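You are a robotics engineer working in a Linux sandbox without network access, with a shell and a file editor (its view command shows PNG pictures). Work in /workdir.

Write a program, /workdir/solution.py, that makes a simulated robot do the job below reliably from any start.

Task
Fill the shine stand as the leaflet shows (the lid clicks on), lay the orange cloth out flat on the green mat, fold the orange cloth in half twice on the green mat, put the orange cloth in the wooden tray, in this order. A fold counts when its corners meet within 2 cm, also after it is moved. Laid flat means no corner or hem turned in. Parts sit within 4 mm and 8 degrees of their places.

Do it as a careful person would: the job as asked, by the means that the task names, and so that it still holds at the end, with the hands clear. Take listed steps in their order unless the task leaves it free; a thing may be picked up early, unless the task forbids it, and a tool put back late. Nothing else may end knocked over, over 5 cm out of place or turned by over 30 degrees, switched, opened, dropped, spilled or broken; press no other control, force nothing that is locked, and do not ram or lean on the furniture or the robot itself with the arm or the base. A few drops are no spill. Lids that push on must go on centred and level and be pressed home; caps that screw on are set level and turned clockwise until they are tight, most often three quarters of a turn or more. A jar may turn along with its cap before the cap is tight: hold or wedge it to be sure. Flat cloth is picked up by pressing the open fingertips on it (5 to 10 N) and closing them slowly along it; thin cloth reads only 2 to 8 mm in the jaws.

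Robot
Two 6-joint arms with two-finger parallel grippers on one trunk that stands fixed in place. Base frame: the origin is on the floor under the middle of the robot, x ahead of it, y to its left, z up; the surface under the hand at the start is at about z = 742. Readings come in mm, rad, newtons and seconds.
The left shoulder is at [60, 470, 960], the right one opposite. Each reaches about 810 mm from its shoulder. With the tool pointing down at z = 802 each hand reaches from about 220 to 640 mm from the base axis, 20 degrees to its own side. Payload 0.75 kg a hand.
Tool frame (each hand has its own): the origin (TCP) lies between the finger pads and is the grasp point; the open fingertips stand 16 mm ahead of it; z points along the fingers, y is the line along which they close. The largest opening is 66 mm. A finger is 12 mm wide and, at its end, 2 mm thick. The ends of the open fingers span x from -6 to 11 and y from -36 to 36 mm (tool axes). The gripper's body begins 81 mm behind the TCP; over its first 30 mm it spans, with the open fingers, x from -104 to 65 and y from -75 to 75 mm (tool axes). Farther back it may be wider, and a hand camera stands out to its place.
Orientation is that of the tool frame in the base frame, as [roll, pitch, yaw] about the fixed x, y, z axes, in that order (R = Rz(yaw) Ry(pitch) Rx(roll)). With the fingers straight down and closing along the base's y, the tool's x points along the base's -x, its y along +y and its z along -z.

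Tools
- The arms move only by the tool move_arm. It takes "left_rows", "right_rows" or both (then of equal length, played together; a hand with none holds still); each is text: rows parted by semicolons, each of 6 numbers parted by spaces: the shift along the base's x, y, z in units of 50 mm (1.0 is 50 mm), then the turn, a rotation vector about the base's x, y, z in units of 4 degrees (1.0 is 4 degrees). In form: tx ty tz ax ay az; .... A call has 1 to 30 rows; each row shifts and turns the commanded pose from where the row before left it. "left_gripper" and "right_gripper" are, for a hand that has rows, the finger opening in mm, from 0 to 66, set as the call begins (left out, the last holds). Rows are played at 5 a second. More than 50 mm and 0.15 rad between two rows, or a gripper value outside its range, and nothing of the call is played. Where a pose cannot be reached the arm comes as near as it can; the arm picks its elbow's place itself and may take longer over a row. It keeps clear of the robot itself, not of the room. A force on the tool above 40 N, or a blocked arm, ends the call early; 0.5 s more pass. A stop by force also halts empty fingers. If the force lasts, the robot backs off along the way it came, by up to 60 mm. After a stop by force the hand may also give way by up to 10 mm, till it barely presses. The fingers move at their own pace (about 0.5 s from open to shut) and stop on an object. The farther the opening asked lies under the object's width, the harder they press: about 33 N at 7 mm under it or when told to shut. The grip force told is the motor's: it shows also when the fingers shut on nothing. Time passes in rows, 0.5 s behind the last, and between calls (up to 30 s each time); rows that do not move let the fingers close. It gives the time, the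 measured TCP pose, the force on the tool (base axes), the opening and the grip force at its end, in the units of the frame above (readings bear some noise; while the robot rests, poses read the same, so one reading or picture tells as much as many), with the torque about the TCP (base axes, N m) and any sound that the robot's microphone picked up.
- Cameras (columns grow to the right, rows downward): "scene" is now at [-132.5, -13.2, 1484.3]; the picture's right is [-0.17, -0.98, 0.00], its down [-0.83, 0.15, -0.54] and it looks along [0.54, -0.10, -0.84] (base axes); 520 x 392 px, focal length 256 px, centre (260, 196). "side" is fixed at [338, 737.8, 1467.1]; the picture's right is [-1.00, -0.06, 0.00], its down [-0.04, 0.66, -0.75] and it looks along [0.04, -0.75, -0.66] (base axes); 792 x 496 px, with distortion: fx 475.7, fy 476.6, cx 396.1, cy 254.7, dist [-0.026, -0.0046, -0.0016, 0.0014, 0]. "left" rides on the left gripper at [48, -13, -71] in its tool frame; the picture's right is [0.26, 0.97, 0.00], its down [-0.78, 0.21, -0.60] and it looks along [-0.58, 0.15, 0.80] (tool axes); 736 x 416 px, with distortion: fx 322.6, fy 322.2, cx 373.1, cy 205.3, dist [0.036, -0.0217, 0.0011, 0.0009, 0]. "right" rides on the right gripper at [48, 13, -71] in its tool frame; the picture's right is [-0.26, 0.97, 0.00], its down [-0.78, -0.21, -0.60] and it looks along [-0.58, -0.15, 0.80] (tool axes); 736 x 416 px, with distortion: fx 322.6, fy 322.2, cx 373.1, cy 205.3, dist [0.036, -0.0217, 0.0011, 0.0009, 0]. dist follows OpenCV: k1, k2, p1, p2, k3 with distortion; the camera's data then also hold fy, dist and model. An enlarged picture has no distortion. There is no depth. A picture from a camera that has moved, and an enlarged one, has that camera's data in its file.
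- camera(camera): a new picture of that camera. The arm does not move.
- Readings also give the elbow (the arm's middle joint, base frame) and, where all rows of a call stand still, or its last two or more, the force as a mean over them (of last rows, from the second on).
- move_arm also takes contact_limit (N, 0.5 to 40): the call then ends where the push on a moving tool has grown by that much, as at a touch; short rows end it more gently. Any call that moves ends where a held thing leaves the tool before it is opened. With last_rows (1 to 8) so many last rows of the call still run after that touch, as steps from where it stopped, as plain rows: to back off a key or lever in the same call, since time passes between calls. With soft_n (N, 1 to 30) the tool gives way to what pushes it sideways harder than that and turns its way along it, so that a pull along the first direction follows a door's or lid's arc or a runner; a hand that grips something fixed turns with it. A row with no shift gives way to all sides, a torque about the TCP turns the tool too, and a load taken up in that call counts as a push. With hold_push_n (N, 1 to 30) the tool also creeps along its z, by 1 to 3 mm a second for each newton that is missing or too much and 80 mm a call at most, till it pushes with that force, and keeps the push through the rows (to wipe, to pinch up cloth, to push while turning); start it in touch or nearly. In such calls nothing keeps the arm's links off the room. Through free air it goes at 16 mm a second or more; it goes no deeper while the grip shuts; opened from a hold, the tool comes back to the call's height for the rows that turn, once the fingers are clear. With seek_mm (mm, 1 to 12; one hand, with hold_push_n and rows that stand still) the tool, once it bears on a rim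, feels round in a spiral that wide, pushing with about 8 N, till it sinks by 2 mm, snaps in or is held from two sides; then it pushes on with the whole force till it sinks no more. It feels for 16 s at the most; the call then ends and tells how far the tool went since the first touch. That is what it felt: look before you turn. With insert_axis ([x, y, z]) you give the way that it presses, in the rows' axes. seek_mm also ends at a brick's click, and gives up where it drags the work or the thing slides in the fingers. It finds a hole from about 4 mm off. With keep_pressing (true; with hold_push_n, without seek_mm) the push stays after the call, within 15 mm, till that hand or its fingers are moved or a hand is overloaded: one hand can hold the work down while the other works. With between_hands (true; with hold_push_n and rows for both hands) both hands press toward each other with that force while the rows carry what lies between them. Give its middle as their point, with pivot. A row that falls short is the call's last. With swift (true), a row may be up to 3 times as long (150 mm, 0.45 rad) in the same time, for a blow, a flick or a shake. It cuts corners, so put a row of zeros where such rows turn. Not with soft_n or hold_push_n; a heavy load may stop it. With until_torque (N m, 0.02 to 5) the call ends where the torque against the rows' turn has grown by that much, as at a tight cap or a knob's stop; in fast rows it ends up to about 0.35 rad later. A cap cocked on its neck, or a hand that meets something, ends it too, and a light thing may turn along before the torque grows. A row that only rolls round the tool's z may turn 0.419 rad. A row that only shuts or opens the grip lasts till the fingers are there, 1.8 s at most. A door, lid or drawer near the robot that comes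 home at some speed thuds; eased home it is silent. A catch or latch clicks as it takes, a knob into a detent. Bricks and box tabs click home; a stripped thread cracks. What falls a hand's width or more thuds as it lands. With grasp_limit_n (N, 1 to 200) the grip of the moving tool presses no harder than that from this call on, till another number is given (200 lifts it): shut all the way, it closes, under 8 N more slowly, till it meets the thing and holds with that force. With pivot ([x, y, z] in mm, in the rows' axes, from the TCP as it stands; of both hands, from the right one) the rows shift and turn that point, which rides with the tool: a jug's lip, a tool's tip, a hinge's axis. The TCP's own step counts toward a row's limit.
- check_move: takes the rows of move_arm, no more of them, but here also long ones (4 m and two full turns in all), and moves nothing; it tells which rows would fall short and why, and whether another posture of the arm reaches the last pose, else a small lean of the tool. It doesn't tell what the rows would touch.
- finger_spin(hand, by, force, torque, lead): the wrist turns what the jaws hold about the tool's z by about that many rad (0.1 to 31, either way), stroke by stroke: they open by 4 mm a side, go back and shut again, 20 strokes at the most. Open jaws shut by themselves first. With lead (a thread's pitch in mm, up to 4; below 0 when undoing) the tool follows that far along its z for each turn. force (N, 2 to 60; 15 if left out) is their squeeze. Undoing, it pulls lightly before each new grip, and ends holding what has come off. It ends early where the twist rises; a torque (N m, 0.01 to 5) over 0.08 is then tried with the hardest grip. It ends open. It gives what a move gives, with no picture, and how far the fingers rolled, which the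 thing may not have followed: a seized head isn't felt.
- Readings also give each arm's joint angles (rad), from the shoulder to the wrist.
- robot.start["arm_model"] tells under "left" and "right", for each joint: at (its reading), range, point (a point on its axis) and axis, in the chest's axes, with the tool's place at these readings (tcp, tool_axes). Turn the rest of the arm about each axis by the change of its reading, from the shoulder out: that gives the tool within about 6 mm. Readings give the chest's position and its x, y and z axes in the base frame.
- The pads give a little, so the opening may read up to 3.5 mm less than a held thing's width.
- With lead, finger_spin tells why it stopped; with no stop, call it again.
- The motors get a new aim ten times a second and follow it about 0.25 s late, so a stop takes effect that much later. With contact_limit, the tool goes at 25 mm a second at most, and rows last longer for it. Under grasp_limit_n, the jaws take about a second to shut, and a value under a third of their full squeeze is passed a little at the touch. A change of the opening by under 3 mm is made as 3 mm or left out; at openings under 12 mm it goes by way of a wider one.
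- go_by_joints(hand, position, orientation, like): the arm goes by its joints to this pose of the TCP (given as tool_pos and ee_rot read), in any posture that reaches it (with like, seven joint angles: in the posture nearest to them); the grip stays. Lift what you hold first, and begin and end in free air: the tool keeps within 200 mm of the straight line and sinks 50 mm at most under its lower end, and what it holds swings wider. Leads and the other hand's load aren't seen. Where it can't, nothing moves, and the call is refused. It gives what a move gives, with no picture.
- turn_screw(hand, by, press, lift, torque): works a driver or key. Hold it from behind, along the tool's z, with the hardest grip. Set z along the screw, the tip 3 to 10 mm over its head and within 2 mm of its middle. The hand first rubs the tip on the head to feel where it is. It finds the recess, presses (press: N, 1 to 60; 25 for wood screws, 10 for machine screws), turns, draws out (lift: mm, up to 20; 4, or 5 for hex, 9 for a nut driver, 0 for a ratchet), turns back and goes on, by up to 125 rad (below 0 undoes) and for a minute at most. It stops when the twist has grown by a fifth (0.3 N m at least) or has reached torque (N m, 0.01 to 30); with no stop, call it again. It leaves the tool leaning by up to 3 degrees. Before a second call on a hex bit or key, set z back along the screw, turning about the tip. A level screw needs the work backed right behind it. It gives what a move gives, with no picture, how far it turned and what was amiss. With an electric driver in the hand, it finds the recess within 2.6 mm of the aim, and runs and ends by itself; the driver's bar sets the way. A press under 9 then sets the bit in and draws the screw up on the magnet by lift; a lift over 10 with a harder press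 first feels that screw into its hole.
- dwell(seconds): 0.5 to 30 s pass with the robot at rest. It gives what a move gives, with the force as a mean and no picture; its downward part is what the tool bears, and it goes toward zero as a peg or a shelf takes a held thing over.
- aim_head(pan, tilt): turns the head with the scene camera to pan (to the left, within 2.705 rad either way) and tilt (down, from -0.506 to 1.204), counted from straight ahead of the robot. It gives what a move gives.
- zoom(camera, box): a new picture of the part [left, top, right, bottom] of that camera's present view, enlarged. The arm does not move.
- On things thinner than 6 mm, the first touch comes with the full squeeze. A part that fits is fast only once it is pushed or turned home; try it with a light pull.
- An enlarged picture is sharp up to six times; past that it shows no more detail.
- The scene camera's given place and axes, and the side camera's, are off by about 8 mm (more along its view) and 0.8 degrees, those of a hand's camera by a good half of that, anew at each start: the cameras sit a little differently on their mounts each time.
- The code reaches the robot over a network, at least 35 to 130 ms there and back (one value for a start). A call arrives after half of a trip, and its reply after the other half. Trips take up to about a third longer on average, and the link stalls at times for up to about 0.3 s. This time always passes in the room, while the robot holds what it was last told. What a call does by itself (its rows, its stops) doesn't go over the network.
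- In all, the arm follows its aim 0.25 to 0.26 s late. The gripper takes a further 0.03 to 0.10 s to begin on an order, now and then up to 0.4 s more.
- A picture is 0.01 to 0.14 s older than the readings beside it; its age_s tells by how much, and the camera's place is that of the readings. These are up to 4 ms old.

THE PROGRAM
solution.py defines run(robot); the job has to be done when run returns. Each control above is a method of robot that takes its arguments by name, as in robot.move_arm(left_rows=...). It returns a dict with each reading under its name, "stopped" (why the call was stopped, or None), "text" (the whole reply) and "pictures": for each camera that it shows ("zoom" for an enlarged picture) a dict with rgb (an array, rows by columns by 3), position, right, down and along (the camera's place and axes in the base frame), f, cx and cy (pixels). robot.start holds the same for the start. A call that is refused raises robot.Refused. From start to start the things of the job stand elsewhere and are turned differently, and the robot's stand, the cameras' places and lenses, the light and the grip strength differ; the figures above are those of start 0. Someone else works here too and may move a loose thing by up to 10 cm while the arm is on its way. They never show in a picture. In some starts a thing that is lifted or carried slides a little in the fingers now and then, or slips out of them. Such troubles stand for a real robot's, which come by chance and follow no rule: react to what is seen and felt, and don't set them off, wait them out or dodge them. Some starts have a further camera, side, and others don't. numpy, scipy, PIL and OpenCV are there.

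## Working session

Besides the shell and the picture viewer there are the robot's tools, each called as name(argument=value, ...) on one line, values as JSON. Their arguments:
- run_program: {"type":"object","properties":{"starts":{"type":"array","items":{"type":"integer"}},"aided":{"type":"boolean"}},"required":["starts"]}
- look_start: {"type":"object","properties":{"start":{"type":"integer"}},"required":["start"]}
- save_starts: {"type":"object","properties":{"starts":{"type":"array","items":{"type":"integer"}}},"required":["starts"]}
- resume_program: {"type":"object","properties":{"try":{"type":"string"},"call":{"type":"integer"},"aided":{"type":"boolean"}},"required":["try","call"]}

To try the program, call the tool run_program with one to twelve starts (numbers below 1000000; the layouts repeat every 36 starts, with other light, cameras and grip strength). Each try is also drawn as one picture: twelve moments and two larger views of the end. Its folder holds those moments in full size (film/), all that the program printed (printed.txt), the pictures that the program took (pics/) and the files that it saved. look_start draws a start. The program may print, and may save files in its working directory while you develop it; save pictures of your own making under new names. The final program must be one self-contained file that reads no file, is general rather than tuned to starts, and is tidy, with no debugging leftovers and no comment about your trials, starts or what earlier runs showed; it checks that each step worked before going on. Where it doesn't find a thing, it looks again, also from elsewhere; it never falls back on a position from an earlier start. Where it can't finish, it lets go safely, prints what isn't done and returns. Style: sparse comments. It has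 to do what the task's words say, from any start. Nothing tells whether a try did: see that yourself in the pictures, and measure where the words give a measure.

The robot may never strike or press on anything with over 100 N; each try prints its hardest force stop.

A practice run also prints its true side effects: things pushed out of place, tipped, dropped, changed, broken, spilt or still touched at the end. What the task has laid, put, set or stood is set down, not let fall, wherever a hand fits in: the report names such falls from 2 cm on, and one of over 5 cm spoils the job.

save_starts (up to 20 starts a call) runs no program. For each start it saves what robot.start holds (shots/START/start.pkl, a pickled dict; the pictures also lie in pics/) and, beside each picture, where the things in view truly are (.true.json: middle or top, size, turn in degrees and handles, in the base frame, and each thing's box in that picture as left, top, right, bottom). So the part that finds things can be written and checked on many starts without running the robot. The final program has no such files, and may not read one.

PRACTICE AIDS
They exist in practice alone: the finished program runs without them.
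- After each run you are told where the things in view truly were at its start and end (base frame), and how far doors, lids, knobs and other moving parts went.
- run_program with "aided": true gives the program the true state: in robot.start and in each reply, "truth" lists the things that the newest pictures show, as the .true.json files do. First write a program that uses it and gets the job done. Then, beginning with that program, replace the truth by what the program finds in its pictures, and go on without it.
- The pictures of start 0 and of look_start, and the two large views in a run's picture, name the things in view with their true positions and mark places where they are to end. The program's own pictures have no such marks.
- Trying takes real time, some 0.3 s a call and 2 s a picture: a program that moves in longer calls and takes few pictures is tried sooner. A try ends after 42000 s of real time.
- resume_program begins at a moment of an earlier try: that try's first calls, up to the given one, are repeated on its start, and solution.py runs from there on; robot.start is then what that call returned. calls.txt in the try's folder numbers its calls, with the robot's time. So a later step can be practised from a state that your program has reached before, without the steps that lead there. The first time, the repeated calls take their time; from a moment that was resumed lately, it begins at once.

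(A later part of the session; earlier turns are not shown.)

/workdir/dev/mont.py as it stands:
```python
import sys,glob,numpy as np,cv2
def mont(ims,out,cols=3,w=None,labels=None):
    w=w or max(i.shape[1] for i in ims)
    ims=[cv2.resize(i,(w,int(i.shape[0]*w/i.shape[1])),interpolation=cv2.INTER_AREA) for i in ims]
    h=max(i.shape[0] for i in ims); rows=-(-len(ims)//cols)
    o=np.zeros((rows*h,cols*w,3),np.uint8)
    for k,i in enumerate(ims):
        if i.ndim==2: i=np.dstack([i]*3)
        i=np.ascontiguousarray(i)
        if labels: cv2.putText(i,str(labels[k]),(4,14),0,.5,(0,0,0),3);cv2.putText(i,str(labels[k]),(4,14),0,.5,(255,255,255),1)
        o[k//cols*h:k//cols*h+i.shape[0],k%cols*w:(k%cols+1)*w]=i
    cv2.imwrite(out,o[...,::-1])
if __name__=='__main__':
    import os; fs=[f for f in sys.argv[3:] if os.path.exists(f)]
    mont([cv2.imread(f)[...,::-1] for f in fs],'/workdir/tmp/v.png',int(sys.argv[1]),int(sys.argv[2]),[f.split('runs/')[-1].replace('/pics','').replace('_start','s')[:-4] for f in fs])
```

```bash
cd /workdir && cat src/fill.py
```

```text
from devlib import *
from calib import *
from things import *
from clear import *

# ---------------------------------------------------------------- filling the stand

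POCKET_FLOOR, HOLDER_TOP, LID_SEAT = 8.0, 28.0, 21.0
PAD = np.array([2.5, 0.0, 10.0])
ROBOT_BASE = Solid(Pose([-120, 0, 0]), (300, 700), 0, 870)


class Part:
    """A loose part: where the fingertips take it, and its seat and the rim round that on the stand."""

    def __init__(self, kind, width, tip_z, spot, seat_z, rim_z, foot=TABLE_Z):
        self.kind, self.width, self.tip_z, self.foot = kind, width, tip_z, foot
        self.seat, self.depth = at_height(spot, seat_z), rim_z - seat_z
        self.rise = kind.height - tip_z + 14
        self.pose = self.doubted = None
        half = kind.half + kind.radius
        self.points = (block(np.r_[-half, 0], np.r_[half, kind.height], 10) if kind.period
                       else lathe((kind.radius, 0), (kind.radius, kind.height))[::3])

    @property
    def solid(self):
        return Solid(self.pose, self.kind.half, self.kind.radius, self.pose.p[2] + self.kind.height)

    def grip(self, yaw, tilt, shift):
        """The tool's pose in the part's frame."""
        axes = rot_z(yaw) @ rot_y(-tilt) @ TOOL_DOWN
        height = self.tip_z + 6 * np.cos(tilt) + 6 * abs(np.sin(tilt))
        return Pose(height * UP + shift * towards(yaw) - axes @ PAD, axes)


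class Filling:
    def __init__(self, rig, mat):
        self.rig, self.mat, self.arm = rig, mat, rig.left
        self.tin = Part(TIN, 52, 13, TIN_POCKET, POCKET_FLOOR, STAND_TOP)
        self.lid = Part(LID, 54, 2, TIN_POCKET, POCKET_FLOOR + LID_SEAT, POCKET_FLOOR + TIN.height)
        self.brush = Part(BRUSH, 34, 15, SLOT, POCKET_FLOOR, STAND_TOP)
        self.bottle = Part(BOTTLE, 31, 28, BOTTLE_POCKET, POCKET_FLOOR, STAND_TOP)
        self.dauber = Part(DAUBER, 24, 82, BUSH, POCKET_FLOOR, BUSH_TOP, foot=TABLE_Z + 4)
        self.parts = [self.tin, self.lid, self.brush, self.bottle, self.dauber]
        self.middle = mat.apply([-40, 340, 0])
        self.stand, self.fixed = None, [ROBOT_BASE]

    def solids(self, but=None):
        return self.fixed + [part.solid for part in self.parts if part is not but and part.pose]

    def look(self, point, yaw, distance=190.0):
        """A picture from the hand with point in the clear space beyond the fingertips."""
        arm = self.arm
        pose = arm.easy_tool(point + distance * UP, yaw)
        for _ in range(4):
            camera = pose @ arm.mount(arm.calibration)
            pose = arm.easy_tool(pose.p + point - camera.apply(distance * unit([0, -0.25, 1])), yaw)
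            pose = arm.easy_tool(at_height(pose.p, max(pose.p[2], TABLE_Z + 145)), yaw)
        self.rig.move({arm: [pose]}, grip=66, rest=3)
        return hand_view(self.rig, arm)

    def head_view(self, point, radius):
        view = self.rig.head_view(point, radius)
        hide_arm(view, self.arm)
        return view

    def outlooks(self):
        """Views of the stand's surroundings, each with the half sides of what to search in it."""
        yield self.head_view(self.middle + 20 * UP, 330), (260, 280)
        yield self.head_view(self.middle + 20 * UP, 450), (330, 400)
        for shift in ((-90, -70, 0), (-90, 80, 0), (70, 80, 0), (70, -70, 0)):
            view = self.look(self.middle + shift, self.arm.outward(self.middle + shift), 260)
            self.rig.park(self.arm)
            yield view, (330, 400)

    def locate(self, part, view, half):
        """Finds a loose part on the table or on top of the stand."""
        pose, support = part.kind.search(view, self.middle, half, part.foot)
        if pose:
            top = view.project(pose.p + part.kind.height * UP)
            raised = view.on_level(top, TABLE_Z + STAND_TOP + part.kind.height)
            if box_distance(self.stand.local(raised), STAND.half, 0) < 0:
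                pose, support = part.kind.search(view, raised, (90, 90), TABLE_Z + STAND_TOP)
        log('   ', part.kind.name, round(support, 2), end='')  # DEV
        if support > part.kind.enough:
            part.pose = pose
        return support > part.kind.enough

    def survey(self, first):
        """Looks for the parts from first on."""
        for view, half in self.outlooks():
            found = [self.locate(part, view, half) for part in self.parts[self.parts.index(first):]]
            log()  # DEV
            if found[0]:
                return view
            keep('lost', view)  # DEV
        raise Trouble("the %s was not found" % first.kind.name)

    def find_stand(self):
        for view, half in self.outlooks():
            self.stand, support = STAND.search(view, self.middle, half)
            if support > STAND.enough:
                break
        else:
            raise Trouble("the shine stand was not found")
        plate = find_plate(view, self.middle, (300, 400))
        self.survey(self.dauber)
        out = self.arm.outward(self.stand.p)
        views = [self.look(self.stand.p + STAND_TOP * UP, out + turn) for turn in (-0.9, 0.4)]
        self.rig.park(self.arm)
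        pose, support = STAND.refine(views, self.stand)
        log('stand', round(support, 2), self.mat.local(self.stand.p), self.mat.local(pose.p), round((pose.yaw - self.mat.yaw) * 57, 2))  # DEV
        if support > STAND.enough:
            self.stand = pose
        self.fixed += [Solid(self.stand, STAND.half, 0, TABLE_Z + STAND_TOP),
                       post(self.stand.apply(at_height(BUSH, 0)), 12, TABLE_Z + BUSH_TOP),
                       Solid(Pose(self.dauber.pose.p, self.mat.R), (20, 20), 0, TABLE_Z + HOLDER_TOP + 2)]
        if plate:
            self.fixed += [Solid(*plate, 1, TABLE_Z + 9), Solid(plate[0], plate[1] - 15, 0, TABLE_Z + 28)]

    def goal(self, part):
        if part is self.lid:
            return Pose(self.tin.pose.p + LID_SEAT * UP)
        return self.stand @ Pose(part.seat, rot_z(np.pi / 2))

    def plan(self, part):
        """The grip and the part's pose in its seat that leave the hand most room."""
        arm, goal, solids = self.arm, self.goal(part), self.solids(part)
        turns = np.radians(np.arange(0, 360, 180 if part.kind.period else 15))
        wide, narrow = hand_points(min(66, part.width + 14)), hand_points(min(66, part.width + 8))

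        def merit(tool, points, others):
            if not (arm.can_take(tool) and arm.can_take(tool.shifted(45 * UP))):
                return -np.inf
            q = arm.joints_for(tool)
            strain = 0.5 * q[5] ** 2 + 2 * q[3] ** 2 + 25 * max(0, q[1] - 0.85)
            return min(clearance(tool, others, points), 12) - strain

        best = (-np.inf,)
        for shift in (0, 12, -12) if part.kind.period else (0,):
            for tilt in np.radians([0, 8, -8, 16, -16, 22, -22, 28, -28, 34, -34, 40, -40, 48, 56]):
                grips = [part.grip(turn, tilt, shift) for turn in turns]
                taking = np.array([merit(part.pose @ grip, wide, solids) for grip in grips])
                setting = np.array([merit(goal @ grip, narrow, solids[:1] + solids[2:]) for grip in grips])
                score = (min(taking.max(), setting.max()) + 0.2 * (taking.max() + setting.max())
                         - 8 * abs(tilt) - 0.05 * abs(shift))
                if score > best[0]:
                    best = score, grips[taking.argmax()], turns[setting.argmax()] - turns[taking.argmax()]
                    chosen = np.round([score, taking.max(), setting.max(), shift, tilt * 57.3])  # DEV
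        if best[0] == -np.inf:
            raise Trouble("the %s is out of reach" % part.kind.name)
        log('plan', part.kind.name, chosen)  # DEV
        return best[1], goal @ Pose(np.zeros(3), rot_z(best[2]))

    def travel(self, goal, points, solids, **options):
        """Goes to goal at the lowest height at which points, in the tool's frame, pass over everything."""
        arm = self.arm
        for lift in range(0, 160, 8):
            ends = [Pose(at_height(pose.p, max(arm.aim.p[2], goal.p[2]) + lift), pose.R) for pose in (arm.aim, goal)]
            if min(clearance(pose, solids, points) for pose in arm.line(*ends, 24)) > 9:
                break
        return self.rig.move({arm: ends + [goal]}, step=30, rest=3, **options)

    def withdraw(self, rise):
        arm = self.arm
        top = at_height(arm.aim.p, max(arm.aim.p[2] + rise + 10, TABLE_Z + 160))
        if not self.rig.move({arm: [arm.aim.shifted(rise * UP), arm.easy_tool(top, arm.aim.yaw), arm.home]}, free=False):
            self.rig.move({arm: [arm.easy_tool(top, arm.aim.yaw), arm.home]})

    def holds(self, part):
        return abs(self.arm.opening - part.width) < 5

    def take(self, part):
        """Grips the part; returns the grip and the part's pose in its seat, or None."""
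        rig, arm = self.rig, self.arm
        overview = self.survey(part)
        grip, goal = self.plan(part)
        expected, opening = part.pose, min(66, part.width + 14)
        if not self.travel((expected @ grip).shifted(part.rise * UP), hand_points(66), self.solids(), grip=66):
            return None
        view = hand_view(rig, arm)
        turn = 0.03 if part.kind.period else 0
        pose, support = fit_pose([view], part.kind.pieces, expected, [1, 1, 1, 0, 0, turn])
        log('  near', round(support, 2), pose.p - expected.p, ptruth(rig, self.mat, part.kind, pose))  # DEV
        keep(part.kind.name + ' near', view, pose)  # DEV
        if support < 0.45 or norm(expected.twist_to(pose) * [1, 1, 1, 0, 0, 60]) > 5:
            # It has been moved, or it lies askew: that shows if it is found in the same place again.
            again = part.doubted is not None and norm(part.doubted - expected.p) < 3
            part.doubted = expected.p
            if not again:
                return None
            pose, support = fit_pose([view, overview], part.kind.pieces, expected, [5, 5, 5, 0.15, 0.15, 3 * turn],
                                     (12, 8, 5, 3, 1.5))
            log('  askew', round(support, 2), expected.twist_to(pose) * S6, ptruth(rig, self.mat, part.kind, pose))  # DEV
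        if support > 0.45:
            part.pose = pose
        tool = part.pose @ grip
        rig.move({arm: [tool.shifted((part.rise - 8) * UP)]}, grip=opening)
        rig.settle({arm: tool.shifted((part.rise - 9) * UP)}, 1.5, 2)
        if rig.move({arm: [tool]}, step=8, rest=1) and arm.pose.p[2] < tool.p[2] + 4:
            rig.move({arm: [tool]}, grip=0, grasp_limit_n=25, free=False)
            st(rig, '  shut', arm)  # DEV
            if self.holds(part):
                grip = part.pose.inverse() @ arm.pose
                return grip.shifted(-grip.R[:, 1] * (grip.p @ grip.R[:, 1])), goal
            rig.move({arm: [tool]}, grip=opening, free=False)
        return None

    def in_hand(self, part, grip):
        """Where the tool is on the held part, as the hand and the head see it."""
        arm = self.arm
        middle = arm.pose.apply(grip.local(part.kind.height / 2 * UP))
        views = [hand_view(self.rig, arm), self.head_view(middle, 140)]
        local = [view.placed(arm.pose.inverse() @ view.pose) for view in views]
        pieces = [(grip.local(points), tint) for points, tint in part.kind.pieces]
        slip, support = max((fit_pose(local, pieces, Pose(np.zeros(3)), [3, 0.5, 2, 0.005, 0.06, 0.005], reaches, PAD)
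                             for reaches in ((3, 1.5, 0.8), (6, 3, 1.5, 0.8), (14, 9, 6, 3, 1.5, 0.8))),
                            key=lambda fit: fit[1])
        log('  in hand', round(support, 2), slip.apply(PAD) - PAD, np.degrees(rotvec(slip.R)), ptruth(self.rig, self.mat, part.kind, arm.pose @ slip @ grip.inverse()))  # DEV
        keep(part.kind.name + ' held', views, arm.pose, grip, slip)  # DEV
        return grip @ slip.inverse() if support > 0.3 else grip

    def insert(self, tool, depth):
        """Lowers the held part by depth past a rim, stirring where it catches."""
        rig, arm = self.rig, self.arm
        tool = tool.shifted(-0.8 * towards(arm.outward(tool.p)))
        rig.move({arm: [tool.shifted((depth + 4) * UP)]}, step=5, rest=1)
        rig.settle({arm: tool.shifted((depth + 3) * UP)}, 1.0, 2)
        height, radii = depth, [3.5, 2.5, 2.5, 1.5]
        ways = np.r_[circle(np.zeros(3), 1, 12)[0], np.zeros((1, 3))]
        for _ in range(8):
            level = tool.shifted((height - 4.5 if height > max(depth - 7, 3) else -1.5) * UP)
            rig.move({arm: [level]}, step=2.5, rest=1, free=False)
            height = arm.pose.p[2] - tool.p[2]
            st(rig, '  down %.1f' % height, arm)  # DEV
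            if height < 2.5 or not radii or arm.opening < 5:
                break
            if arm.pose.p[2] > level.p[2] + 2:
                radius = radii.pop()
                rig.play({arm: [arm.straining(tool.shifted(height * UP + radius * way), 2.5 * way - 4.5 * UP)
                                for way in ways]}, free=False)
                height = arm.pose.p[2] - tool.p[2]
                st(rig, '  stir', arm)  # DEV
        return height < 2.5 and arm.opening > 5

    def carry(self, part, grip, goal, depth):
        """Brings the held part into a seat of that depth; returns the last grip and whether it sank home."""
        rig, arm = self.rig, self.arm
        rig.move({arm: [arm.aim.shifted((36 if part is self.dauber else 12) * UP)]}, step=8, free=False)
        for _ in range(4):
            points = np.r_[hand_points(part.width), grip.local(part.points)]
            if self.holds(part):
                self.travel((goal @ grip).shifted((depth + 12) * UP), points, self.solids(part))
            if not self.holds(part):
                break
            grip = self.in_hand(part, grip)
            if self.insert(goal @ grip, depth):
                return grip, True
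            peek(rig, goal.p + 25 * UP, 90)  # DEV
        return grip, False

    def press_lid(self, snaps):
        """Presses on the lid with the shut fingertips until it clicks."""
        rig, arm = self.rig, self.arm
        top = self.lid.pose.p + LID.height * UP
        tool = arm.easy_tool(top, arm.outward(top))
        tool = tool.shifted(-tool.R @ FINGERTIP)
        rig.move({arm: [tool.shifted(12 * UP)]}, grip=0, rest=3)
        rig.move({arm: [tool.shifted(1.5 * UP)]}, step=3, free=False)
        for force in (8, 16, 23, 29, 34, 38):
            if not rig.move({arm: [arm.aim]}, rows=3, rest=1, push=-force * UP) or rig.snaps > snaps:
                break
        st(rig, '  pressed %d' % force, arm)  # DEV
        rig.move({arm: [tool.shifted(3 * UP), tool.shifted(25 * UP)]}, rows=3, free=False)
        rig.move({arm: [arm.aim]}, grip=66, rest=2, free=False)

    def sits(self, part, goal, views):
        """Whether the pictures show the part in its seat."""
        if part is self.dauber:
            pose, support = fit_pose(views, DAUBER.pieces[:1], goal, [0, 0, 1.5, 0.05, 0.05, 0], (9, 5, 3, 1.5))
        else:
            pose, support = fit_pose(views, part.kind.pieces, goal, [1.5, 1.5, 1.5, 0.02, 0.02, 0.02 * bool(part.kind.period)])
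        middle = part.kind.height / 2 * UP
        log('  placed', round(support, 2), pose.apply(middle) - goal.apply(middle), goal.twist_to(pose)[3:] * 57, ptruth(self.rig, self.mat, part.kind, goal))  # DEV
        keep(part.kind.name + ' placed', views, pose)  # DEV
        part.pose = Pose(at_height(pose.apply(middle), goal.p[2]), goal.R)
        return support > 0.3 and norm(pose.apply(middle) - goal.apply(middle)) < 4.5 and norm(goal.twist_to(pose)[3:]) < 0.09

    def put(self, part):
        rig, arm = self.rig, self.arm
        taken = self.take(part)
        if not taken:
            self.withdraw(part.rise)
            return False
        (grip, goal), snaps = taken, rig.snaps
        grip, home = self.carry(part, grip, goal, part.depth)
        if self.holds(part) and not home:
            self.carry(part, grip, part.pose, TABLE_Z + HOLDER_TOP - part.foot if part is self.dauber else 3)
        if self.holds(part):
            rig.move({arm: [arm.pose]}, rows=2, push=-2 * UP)
            rig.move({arm: [arm.aim]}, grip=min(66, part.width + 10), free=False)
        rig.move({arm: [arm.aim.shifted(part.rise * UP)]}, step=12, rest=3, free=False)
        if home and part is self.lid:
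            part.pose = goal
            self.press_lid(snaps)
            home = rig.snaps > snaps
        view = hand_view(rig, arm)
        self.withdraw(20)
        return home and self.sits(part, goal, [view, self.head_view(goal.p + 30 * UP, 140)])
```

```bash
cd /workdir && for n in 2 4; do echo == $n; grep -v "TEXT close" runs/035_start$n/log.txt | cut -c1-220; done; ls runs/035_start2
```

```text
== 2
closed 1.1s 11 l 2.1 1.8 -0.2 F1 1 10 o2.5 r -0.9 2.0 0.2 F2 1 12 o2.5
lift 12 l 1.2 0.5 -1.6 F2 0 -3 o2.4 r 0.8 2.2 2.3 F0 0 -2 o2.4
flat 20 TRUE [[144, 103, 3], [143, -188, 1], [-206, -203, 1], [-205, 89, 1]] 0.99 754.0 sides [291.  349.3 292.  349.3]
state flat at call 20
closed 1.2s 27 l 2.9 -0.6 -0.5 F2 -3 11 o2.5 r 0.1 1.7 0.9 F-2 -1 16 o2.5
lift 28 l 2.4 0.9 -0.7 F0 0 -3 o2.4 r 2.6 1.8 1.7 F1 0 -3 o2.5
fold1 39 TRUE [[-157, 89, 1], [-152, -206, 1], [-161, -211, 1], [-148, 85, 3]] 0.51 759.0 sides [295.   10.3 296.3  10. ]
RESULT fold1 xy 10 3d 10 [[9, -4, 2], [-9, -5, 0]]
state fold1 at call 39
span 135.1919098997136 [500.9 -25.3 742. ] [366.1 -15.7 742. ]
closed 1.2s 45 r 0.8 -0.5 -0.7 F1 2 11 o10.3 l 0.0 1.2 -1.1 F1 -1 10 o5.5
lift 46 l 3.1 3.0 -1.4 F-4 8 1 o4.6 r 0.1 -3.1 -0.6 F1 2 -4 o9.6
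RESULT grip 9.6 4.6
lay2 52 TRUE [[-172, -69, 114], [-92, 107, 2], [-119, 105, 10], [-166, -67, 118]] 0.35 878.0 sides [223.4  28.2 208.5   7.5]
RESULT lay2 NR-FR [ 11. -25.   8.] NL-FL [-4.  5.  4.]
RESULT fold2 xy 31 3d 33 NR,NL,FL [[-27, -2, 8], [2, 10, -1], [-3, 12, -2]] 0.27 764.0
state fold2 at call 59
closed 1.6s 65 r -0.3 -0.3 -0.4 F1 0 7 o9.2
RESULT grip 9.2
RESULT pinched xy 30 3d 31 NR,NL,FL [[-27, -2, 7], [2, 6, 0], [-4, 10, -2]] 0.26 768.0
STOPPED 73 stopped in row 9 (right hand): the force on the tool passed its limit at 44 N (the readings are from after the stop); the commanded pose is now the measured one
RESULT tray xy 26 3d 27 NR,NL,FL [[-24, -11, 7], [-9, -6, 7], [-13, 6, 0]] 0.27 769.0
== 4
closed 1.2s 13 l 3.4 2.2 -1.4 F-1 4 10 o2.4 r 2.3 -1.0 -0.3 F0 1 10 o2.4
lift 14 l 0.8 0.2 1.1 F2 -2 -3 o2.4 r 1.6 -1.5 -0.1 F5 2 -2 o2.4
flat 22 TRUE [[144, 105, 2], [140, -185, 1], [-208, -195, 1], [-204, 93, 1]] 0.99 754.0 sides [290.  348.1 288.  348.2]
state flat at call 22
closed 5.9s 29 l 2.7 2.3 -1.3 F0 0 11 o2.4 r 0.1 0.7 -0.1 F0 0 10 o2.7
lift 30 l 3.9 -0.1 0.4 F0 0 -4 o2.4 r 1.9 1.4 1.4 F1 0 -3 o2.6
fold1 41 TRUE [[-153, 95, 1], [-155, -199, 1], [-162, -201, 2], [-143, 88, 3]] 0.51 759.0 sides [294.    7.3 289.6  12.4]
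RESULT fold1 xy 12 3d 12 [[10, -7, 2], [-7, -2, 1]]
state fold1 at call 41
span 120.93346100336129 [492.5 -20.7 742. ] [372.  -11.6 742. ]
closed 2.0s 48 r -1.2 -2.4 -1.3 F0 0 13 o10.2 l 0.2 -0.7 -1.9 F1 -2 8 o4.8
lift 49 l 6.6 3.1 0.1 F-4 8 1 o4.4 r 0.0 1.8 3.5 F-2 0 -3 o9.0
RESULT grip 9.0 4.4
lay2 55 TRUE [[-170, -74, 118], [-101, 107, 3], [-123, 103, 11], [-163, -72, 122]] 0.37 884.0 sides [225.3  23.7 211.1   8.3]
RESULT lay2 NR-FR [ 11. -19.   8.] NL-FL [-4.  6.  4.]
RESULT fold2 xy 25 3d 26 NR,NL,FL [[-25, -2, 8], [-8, 3, 10], [-11, 4, 2]] 0.27 772.0
state fold2 at call 62
closed 1.2s 67 r 0.3 -2.1 -1.1 F-2 -2 11 o8.3
RESULT grip 8.3
RESULT pinched xy 25 3d 26 NR,NL,FL [[-25, -2, 7], [-7, -1, 6], [-12, 2, 1]] 0.25 790.0
STOPPED 75 stopped in row 9 (right hand): the force on the tool passed its limit at 45 N (the readings are from after the stop); the commanded pose is now the measured one
RESULT tray xy 23 3d 24 NR,NL,FL [[-23, -4, 3], [-7, -7, 3], [-14, -6, 1]] 0.27 776.0
calls.txt
film
film.png
flat.pkl
fold1.pkl
fold2.pkl
log.txt
pics
printed.txt
solution.py
v_flat.png
v_fold1.png
v_fold2.png
v_grip.png
v_hand2.png
v_lay.png
v_lay2.png
v_t0.png
v_t1.png
v_t2.png
v_tray.png
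```

```bash
cd /workdir && python3 dev/mont.py 4 480 runs/035_start2/v_{fold1,lay2,fold2,t2}.png runs/035_start4/v_{fold1,lay2,fold2,t2}.png
```

```text
(no output)
```

View /workdir/tmp/v.png

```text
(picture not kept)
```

```bash
cd /workdir; sed -n 70,78p runs/035_start2/calls.txt | cut -c1-260; ls runs/035_start2/film runs/035_start2/pics | tr '\n' ' '; cat runs/035_start2/printed.txt | head -20 | cut -c1-300; python3 dev/mont.py 2 800 start0/pics/000_side.png start0/pics/000_scene.png runs/035_start2/v_t1.png runs/035_start2/v_t2.png
```

```text
70 124.9 s zoom
71 126.7 s move_arm
72 128.4 s move_arm
73 130.9 s move_arm
74 131.7 s go_by_joints
75 131.7 s zoom
runs/035_start2/film: 00_0s.png 01_12s.png 02_27s.png 03_39s.png 04_50s.png 05_62s.png 06_70s.png 07_82s.png 08_96s.png 09_109s.png 10_121s.png 11_132s.png  runs/035_start2/pics: 000_left.json 000_left.png 000_right.json 000_right.png 000_scene.json 000_scene.png 000_side.json 000_side.png 006_zoom.json 006_zoom.png 007_side.json 007_side.png 008_zoom.json 008_zoom.png 025_zoom.json 025_zoom.png 041_zoom.json 041_zoom.png 050_zoom.json 050_zoom.png 060_left.json 060_left.png 065_left.json 065_left.png 066_zoom.json 066_zoom.png 076_zoom.json 076_zoom.png 084_zoom.json 084_zoom.png 087_zoom.json 087_zoom.png 089_zoom.json 089_zoom.png 095_zoom.json 095_zoom.png 
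```

View /workdir/tmp/v.png

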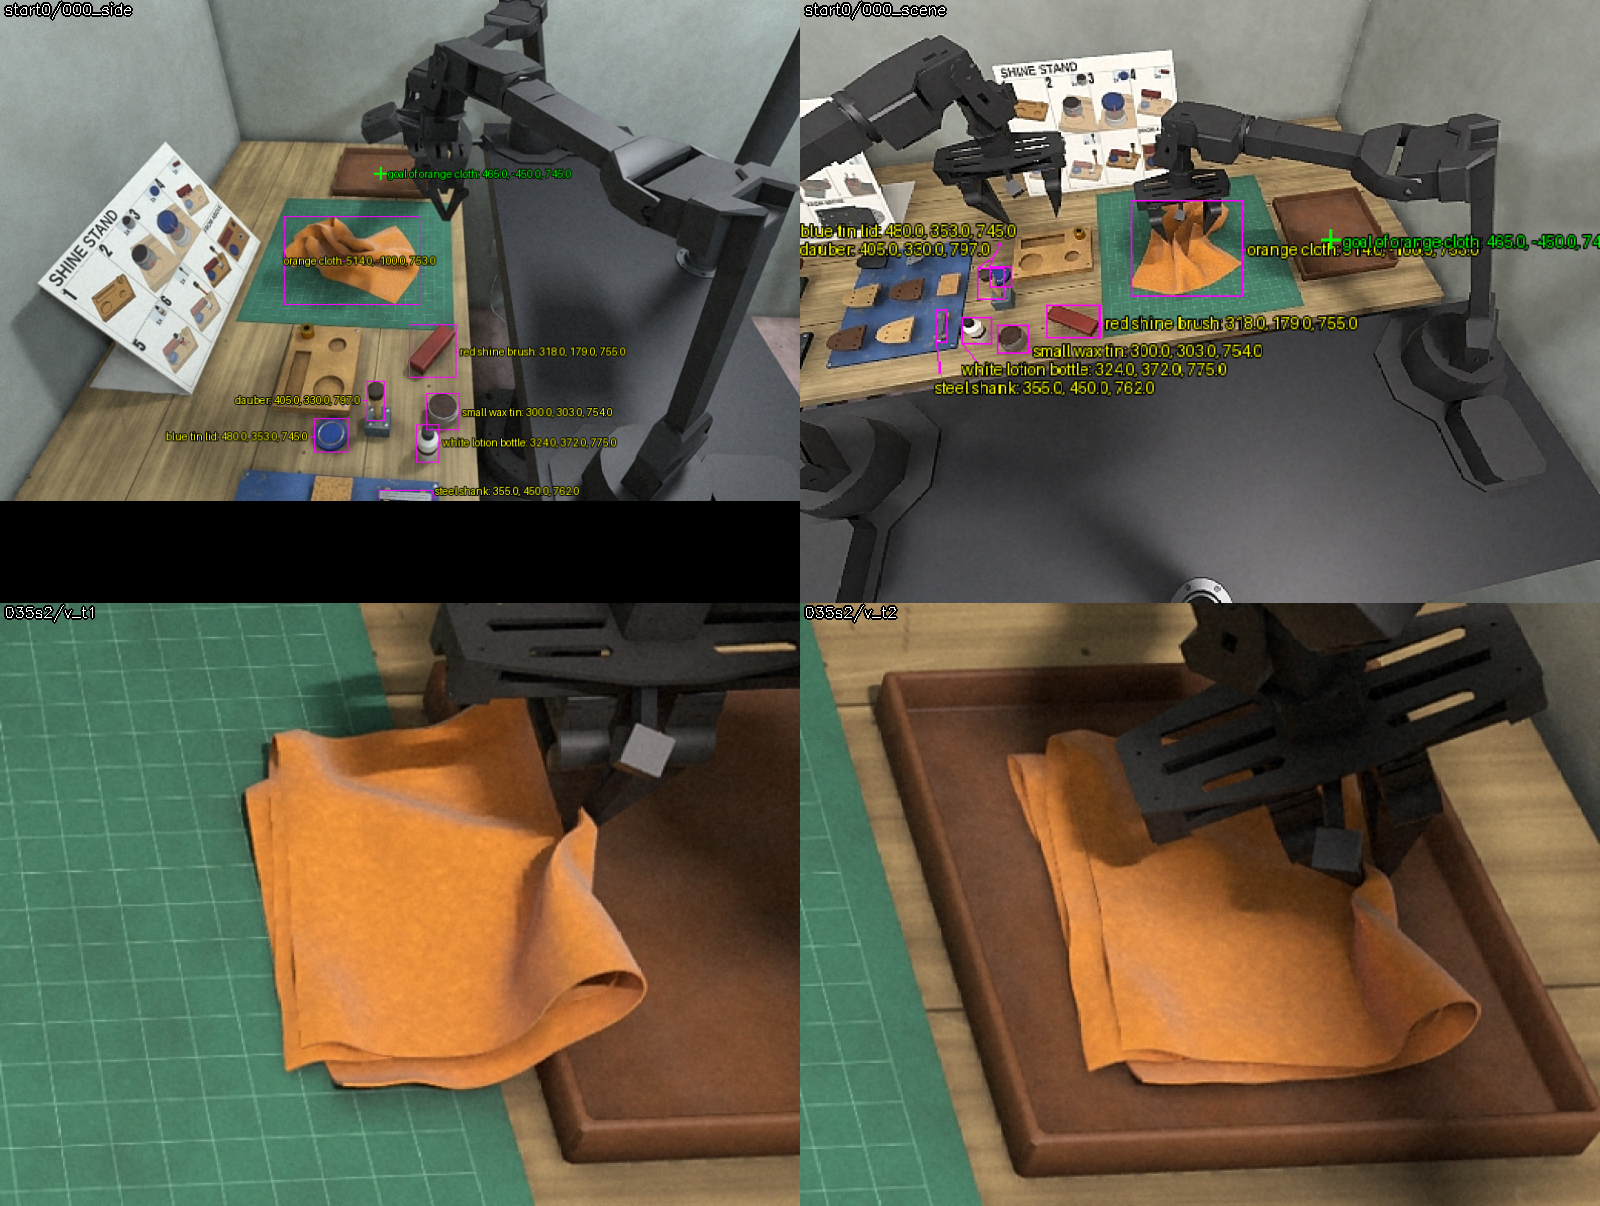

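```bash
cd /workdir; ls -d runs/0{26,27,28,29,30,31,32,33,34}_* | sed 's/runs.//; s/_start/:/' | tr '\n' ' '; echo; grep -l "left the\|no longer\|slip" runs/0{26,27,28,29,30,31,32,33,34,35}_*/log.txt | tr '\n' ' '; echo; grep -h -B2 "STOPPED.*held" runs/0{29,30,31,32,33,34,35}_*/log.txt | cut -c1-130 | head -50; sed -n 60,186p src/things.py
```

```text
026:1 026:2 026:3 026:4 027:1 027:12 027:2 027:3 027:4 027:8 028:0 028:10 028:11 028:2 028:3 028:4 029:0 029:2 029:3 029:4 030:0 030:1 030:10 030:2 030:3 030:4 031:1 031:16 031:2 031:3 031:4 031:8 032:16 032:2 032:3 032:4 033:10 033:11 033:17 033:2 033:3 033:4 034:10 034:11 034:2 034:3 034:4 034:8 
runs/026_start3/log.txt 
def fit_pose(views, pieces, pose, spread, reaches=(6, 3, 1.5, 0.8), pivot=(0, 0, 0)):
    """The pose that fits the pictures best, and the share of the outline that is seen there.

    spread tells how far the pose may shift along, and turn about, its own axes at pivot."""
    colours = [log_colours(view.rgb) for view in views]
    free = np.diag(np.array(spread, float))[np.flatnonzero(spread)]
    x, support = np.zeros(len(free)), 0.0

    def place(x):
        return pose @ Pose(pivot).moved(x @ free) @ Pose(pivot).inverse()

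    def errors(x):
        moved = place(x)
        return np.concatenate([misfit(view, moved.apply(points), pixels, normals)
                               for view, (points, pixels, normals) in zip(views, matches)])

    for reach in reaches:
        matches, sought = zip(*[match_edges(*pair, place(x), pieces, reach) for pair in zip(views, colours)])
        if len(errors(x)) < 14:
            return pose, 0.0
        slack = max(0.5, reach * views[0].scale(pose.apply(pivot)) / 4)
        x = solve(lambda x: np.r_[errors(x), x * 0.5], x, np.full(len(x), 0.1), loss="cauchy", f_scale=slack).x
        support = (np.abs(errors(x)) < 2 * slack).sum() / max(sum(sought), 30)
    return place(x), support


def level_grid(centre, half, z):
    return np.stack(np.mgrid[-half[0]:half[0]:2.0, -half[1]:half[1]:2.0, 0:1], -1)[:, :, 0] + at_height(centre, z)


def shades(view):
    """Red over green, green over blue and brightness, each against the table's wood."""
    logs = log_colours(view.rgb)
    image = np.dstack([logs[..., :2] - logs[..., 1:], logs[..., 1]])
    wood = (np.abs(image[..., :2] - [0.16, 0.4]) < [0.14, 0.2]).all(2) & (view.hidden == 0)
    return image - np.float32(np.median(image[wood], 0) if wood.mean() > 0.05 else [0.15, 0.35, 4.9])


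class Patch:
    """A level cut through a thing, and its shade with the leeway of that."""

    def __init__(self, z, half, radius, shade, leeway):
        self.z, self.half, self.radius, self.shade, self.leeway = z, half, radius, shade, leeway

    def scores(self, view, image, grid, yaws):
        pixels = view.project(grid + self.z * UP)
        like = np.exp(-0.5 * norm((image - self.shade) / self.leeway) ** 2) * (view.hidden == 0)
        plan = sample(like, pixels) * view.inside(pixels)
        size = int(norm(self.half) + self.radius + 10) // 2
        window = 2.0 * np.stack(np.mgrid[-size:size + 1, -size:size + 1], -1)
        scores = []
        for yaw in yaws:
            distance = box_distance(window @ rot_z(yaw)[:2, :2], self.half, self.radius)
            inside, border = distance < 0, (distance > 3) & (distance < 10)
            scores.append(cv2.filter2D(plan, -1, inside / inside.sum() - 0.7 * border / border.sum()))
        return np.maximum(scores, 0)


class Kind:
    """What a thing looks like; its own frame lies in the middle of its foot."""

    def __init__(self, name, half, radius, height, pieces, patches, period=0, enough=0.55):
        self.name, self.half, self.radius, self.height = name, np.array(half, float), radius, height
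        self.pieces, self.patches, self.period, self.enough = pieces, patches, np.radians(period), enough

    def refine(self, views, pose):
        reaches = (24, 12, 6, 3, 1.5, 0.8)[0 if self.half.min() > 100 else 2:]
        return fit_pose(views, self.pieces, pose, [6, 6, 0, 0, 0, 0.08 if self.period else 0], reaches)

    def search(self, view, centre, half, foot=TABLE_Z):
        """The likeliest pose of the thing, standing within half of centre, and its support."""
        grid = level_grid(centre, half, foot)
        yaws = np.radians(np.arange(0, 180, 6)) if self.period else [0.0]
        image = shades(view)
        scores = np.prod([patch.scores(view, image, grid, yaws) for patch in self.patches], 0) ** (1 / len(self.patches))
        top = scores.max(0)
        cells = np.argwhere((top == ndimage.maximum_filter(top, 11)) & (top > max(0.15, 0.5 * top.max())))
        fits = [self.refine([view], Pose(grid[i, j], rot_z(yaws[scores[:, i, j].argmax()] + turn)))
                for i, j in sorted(cells, key=lambda cell: -top[tuple(cell)])[:4]
                for turn in np.arange(0, max(self.period - 0.1, 0.1), np.pi / 2)]
        return max(fits, key=lambda fit: fit[1], default=(None, 0.0))


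TIN = Kind("wax tin", (0, 0), 26, 29,
           [(lathe((23.05, 29)), DARK)],
           [Patch(29, (0, 0), 22, (0.07, -0.18, -0.8), (0.08, 0.07, 0.35))], enough=0.62)
LID = Kind("tin lid", (0, 0), 27, 10,
           [(lathe((18.5, 10)), BLUE), (lathe((21.3, 10)), YELLOW), (lathe((27, 9), (27, 5)), BLUE)],
           [Patch(9, (0, 0), 26, (-0.56, -0.92, -0.6), (0.2, 0.2, 0.35))])
BRUSH = Kind("brush", (52, 14), 3, 30,
             [(slab(54.7, 16.75, 12.5, 30.2, 4), RED)],
             [Patch(24, (51, 13), 3, (0.56, -0.18, -0.65), (0.2, 0.14, 0.5))], period=180)
BOTTLE = Kind("bottle", (0, 0), 16, 70,
              [(lathe((9.6, 69.7), (9.6, 56.3)), DARK), (lathe((9.6, 56.3), (16, 48.3), (16, 31)), LIGHT),
               (lathe((16, 31), (16, 22.5)), DARK), (lathe((16, 22.5), (16, 0)), BLUE)],
              [Patch(64, (0, 0), 10, (-0.14, -0.32, -1.1), (0.1, 0.12, 0.6)),
               Patch(28, (0, 0), 13, (-0.13, -0.27, 0.3), (0.08, 0.1, 0.35))])
DAUBER = Kind("dauber", (0, 0), 13, 106,
              [(lathe((12.8, 104.3), (11, 88.3)), DARK), (lathe((11.4, 88.3), (11.4, 80)), YELLOW),
               (lathe((5.5, 80), (5.5, 2), (4, 0)), YELLOW)],
              [Patch(98, (0, 0), 13, (-0.02, -0.22, -0.9), (0.08, 0.09, 0.55)),
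               Patch(12, (18, 18), 1, (-0.33, -0.42, -0.5), (0.12, 0.12, 0.5))], enough=0.48)

STAND_TOP, BUSH_TOP = 18.0, 38.0
TIN_POCKET, BOTTLE_POCKET, SLOT, BUSH = (-24.4, 50.1), (-24.4, -45.0), (35.6, 25.0), (35.5, -66.3)
STAND = Kind("shine stand", (65, 90), 0, STAND_TOP,
             [(lathe((5.6, BUSH_TOP), at=BUSH), DARK), (lathe((12, BUSH_TOP), (12, STAND_TOP), at=BUSH), YELLOW),
              (lathe((26.9, STAND_TOP), at=TIN_POCKET), DARK), (lathe((16.8, STAND_TOP), at=BOTTLE_POCKET), DARK),
              (slab(15.1, 52.1, STAND_TOP, STAND_TOP, at=SLOT), DARK)]
             + [(lathe((3.6, STAND_TOP), (2.5, STAND_TOP + 1), at=(56.3 * x, 81.2 * y)), BLUE)
                for x in (-1, 1) for y in (-1, 1)] + [(slab(65, 90, 0, STAND_TOP), YELLOW)],
             [Patch(14, (65, 90), 0, (0.12, 0.16, 0), (0.06, 0.08, 0.5))], period=360)
TRAY = Kind("wooden tray", (128, 114), 0, 26,
            [(slab(127, 113, 0, 25.5, 2), 0.5 * DARK + RED)],
            [Patch(16, (128, 114), 0, (0.2, 0, -0.6), (0.1, 0.12, 0.45))], period=180)


def find_plate(view, centre, half):
    """The blue plate of the next job, as a pose and half sides; None if it is not in view."""
    grid = level_grid(centre, half, TABLE_Z + 6)
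    pixels = view.project(grid)
    blue = (norm((sample(shades(view), pixels)[..., :2] - [-0.45, -0.66])) < 0.17) & view.inside(pixels)
    blue = cv2.morphologyEx(blue.astype(np.uint8), cv2.MORPH_OPEN, disc(2))
    if blue.sum() < 1500:
        return None
    middle, size, angle = cv2.minAreaRect(grid[largest_blob(blue) > 0][:, :2].astype(np.float32))
    return Pose(at_height(middle, TABLE_Z), rot_z(np.radians(angle))), np.array(size) / 2
```

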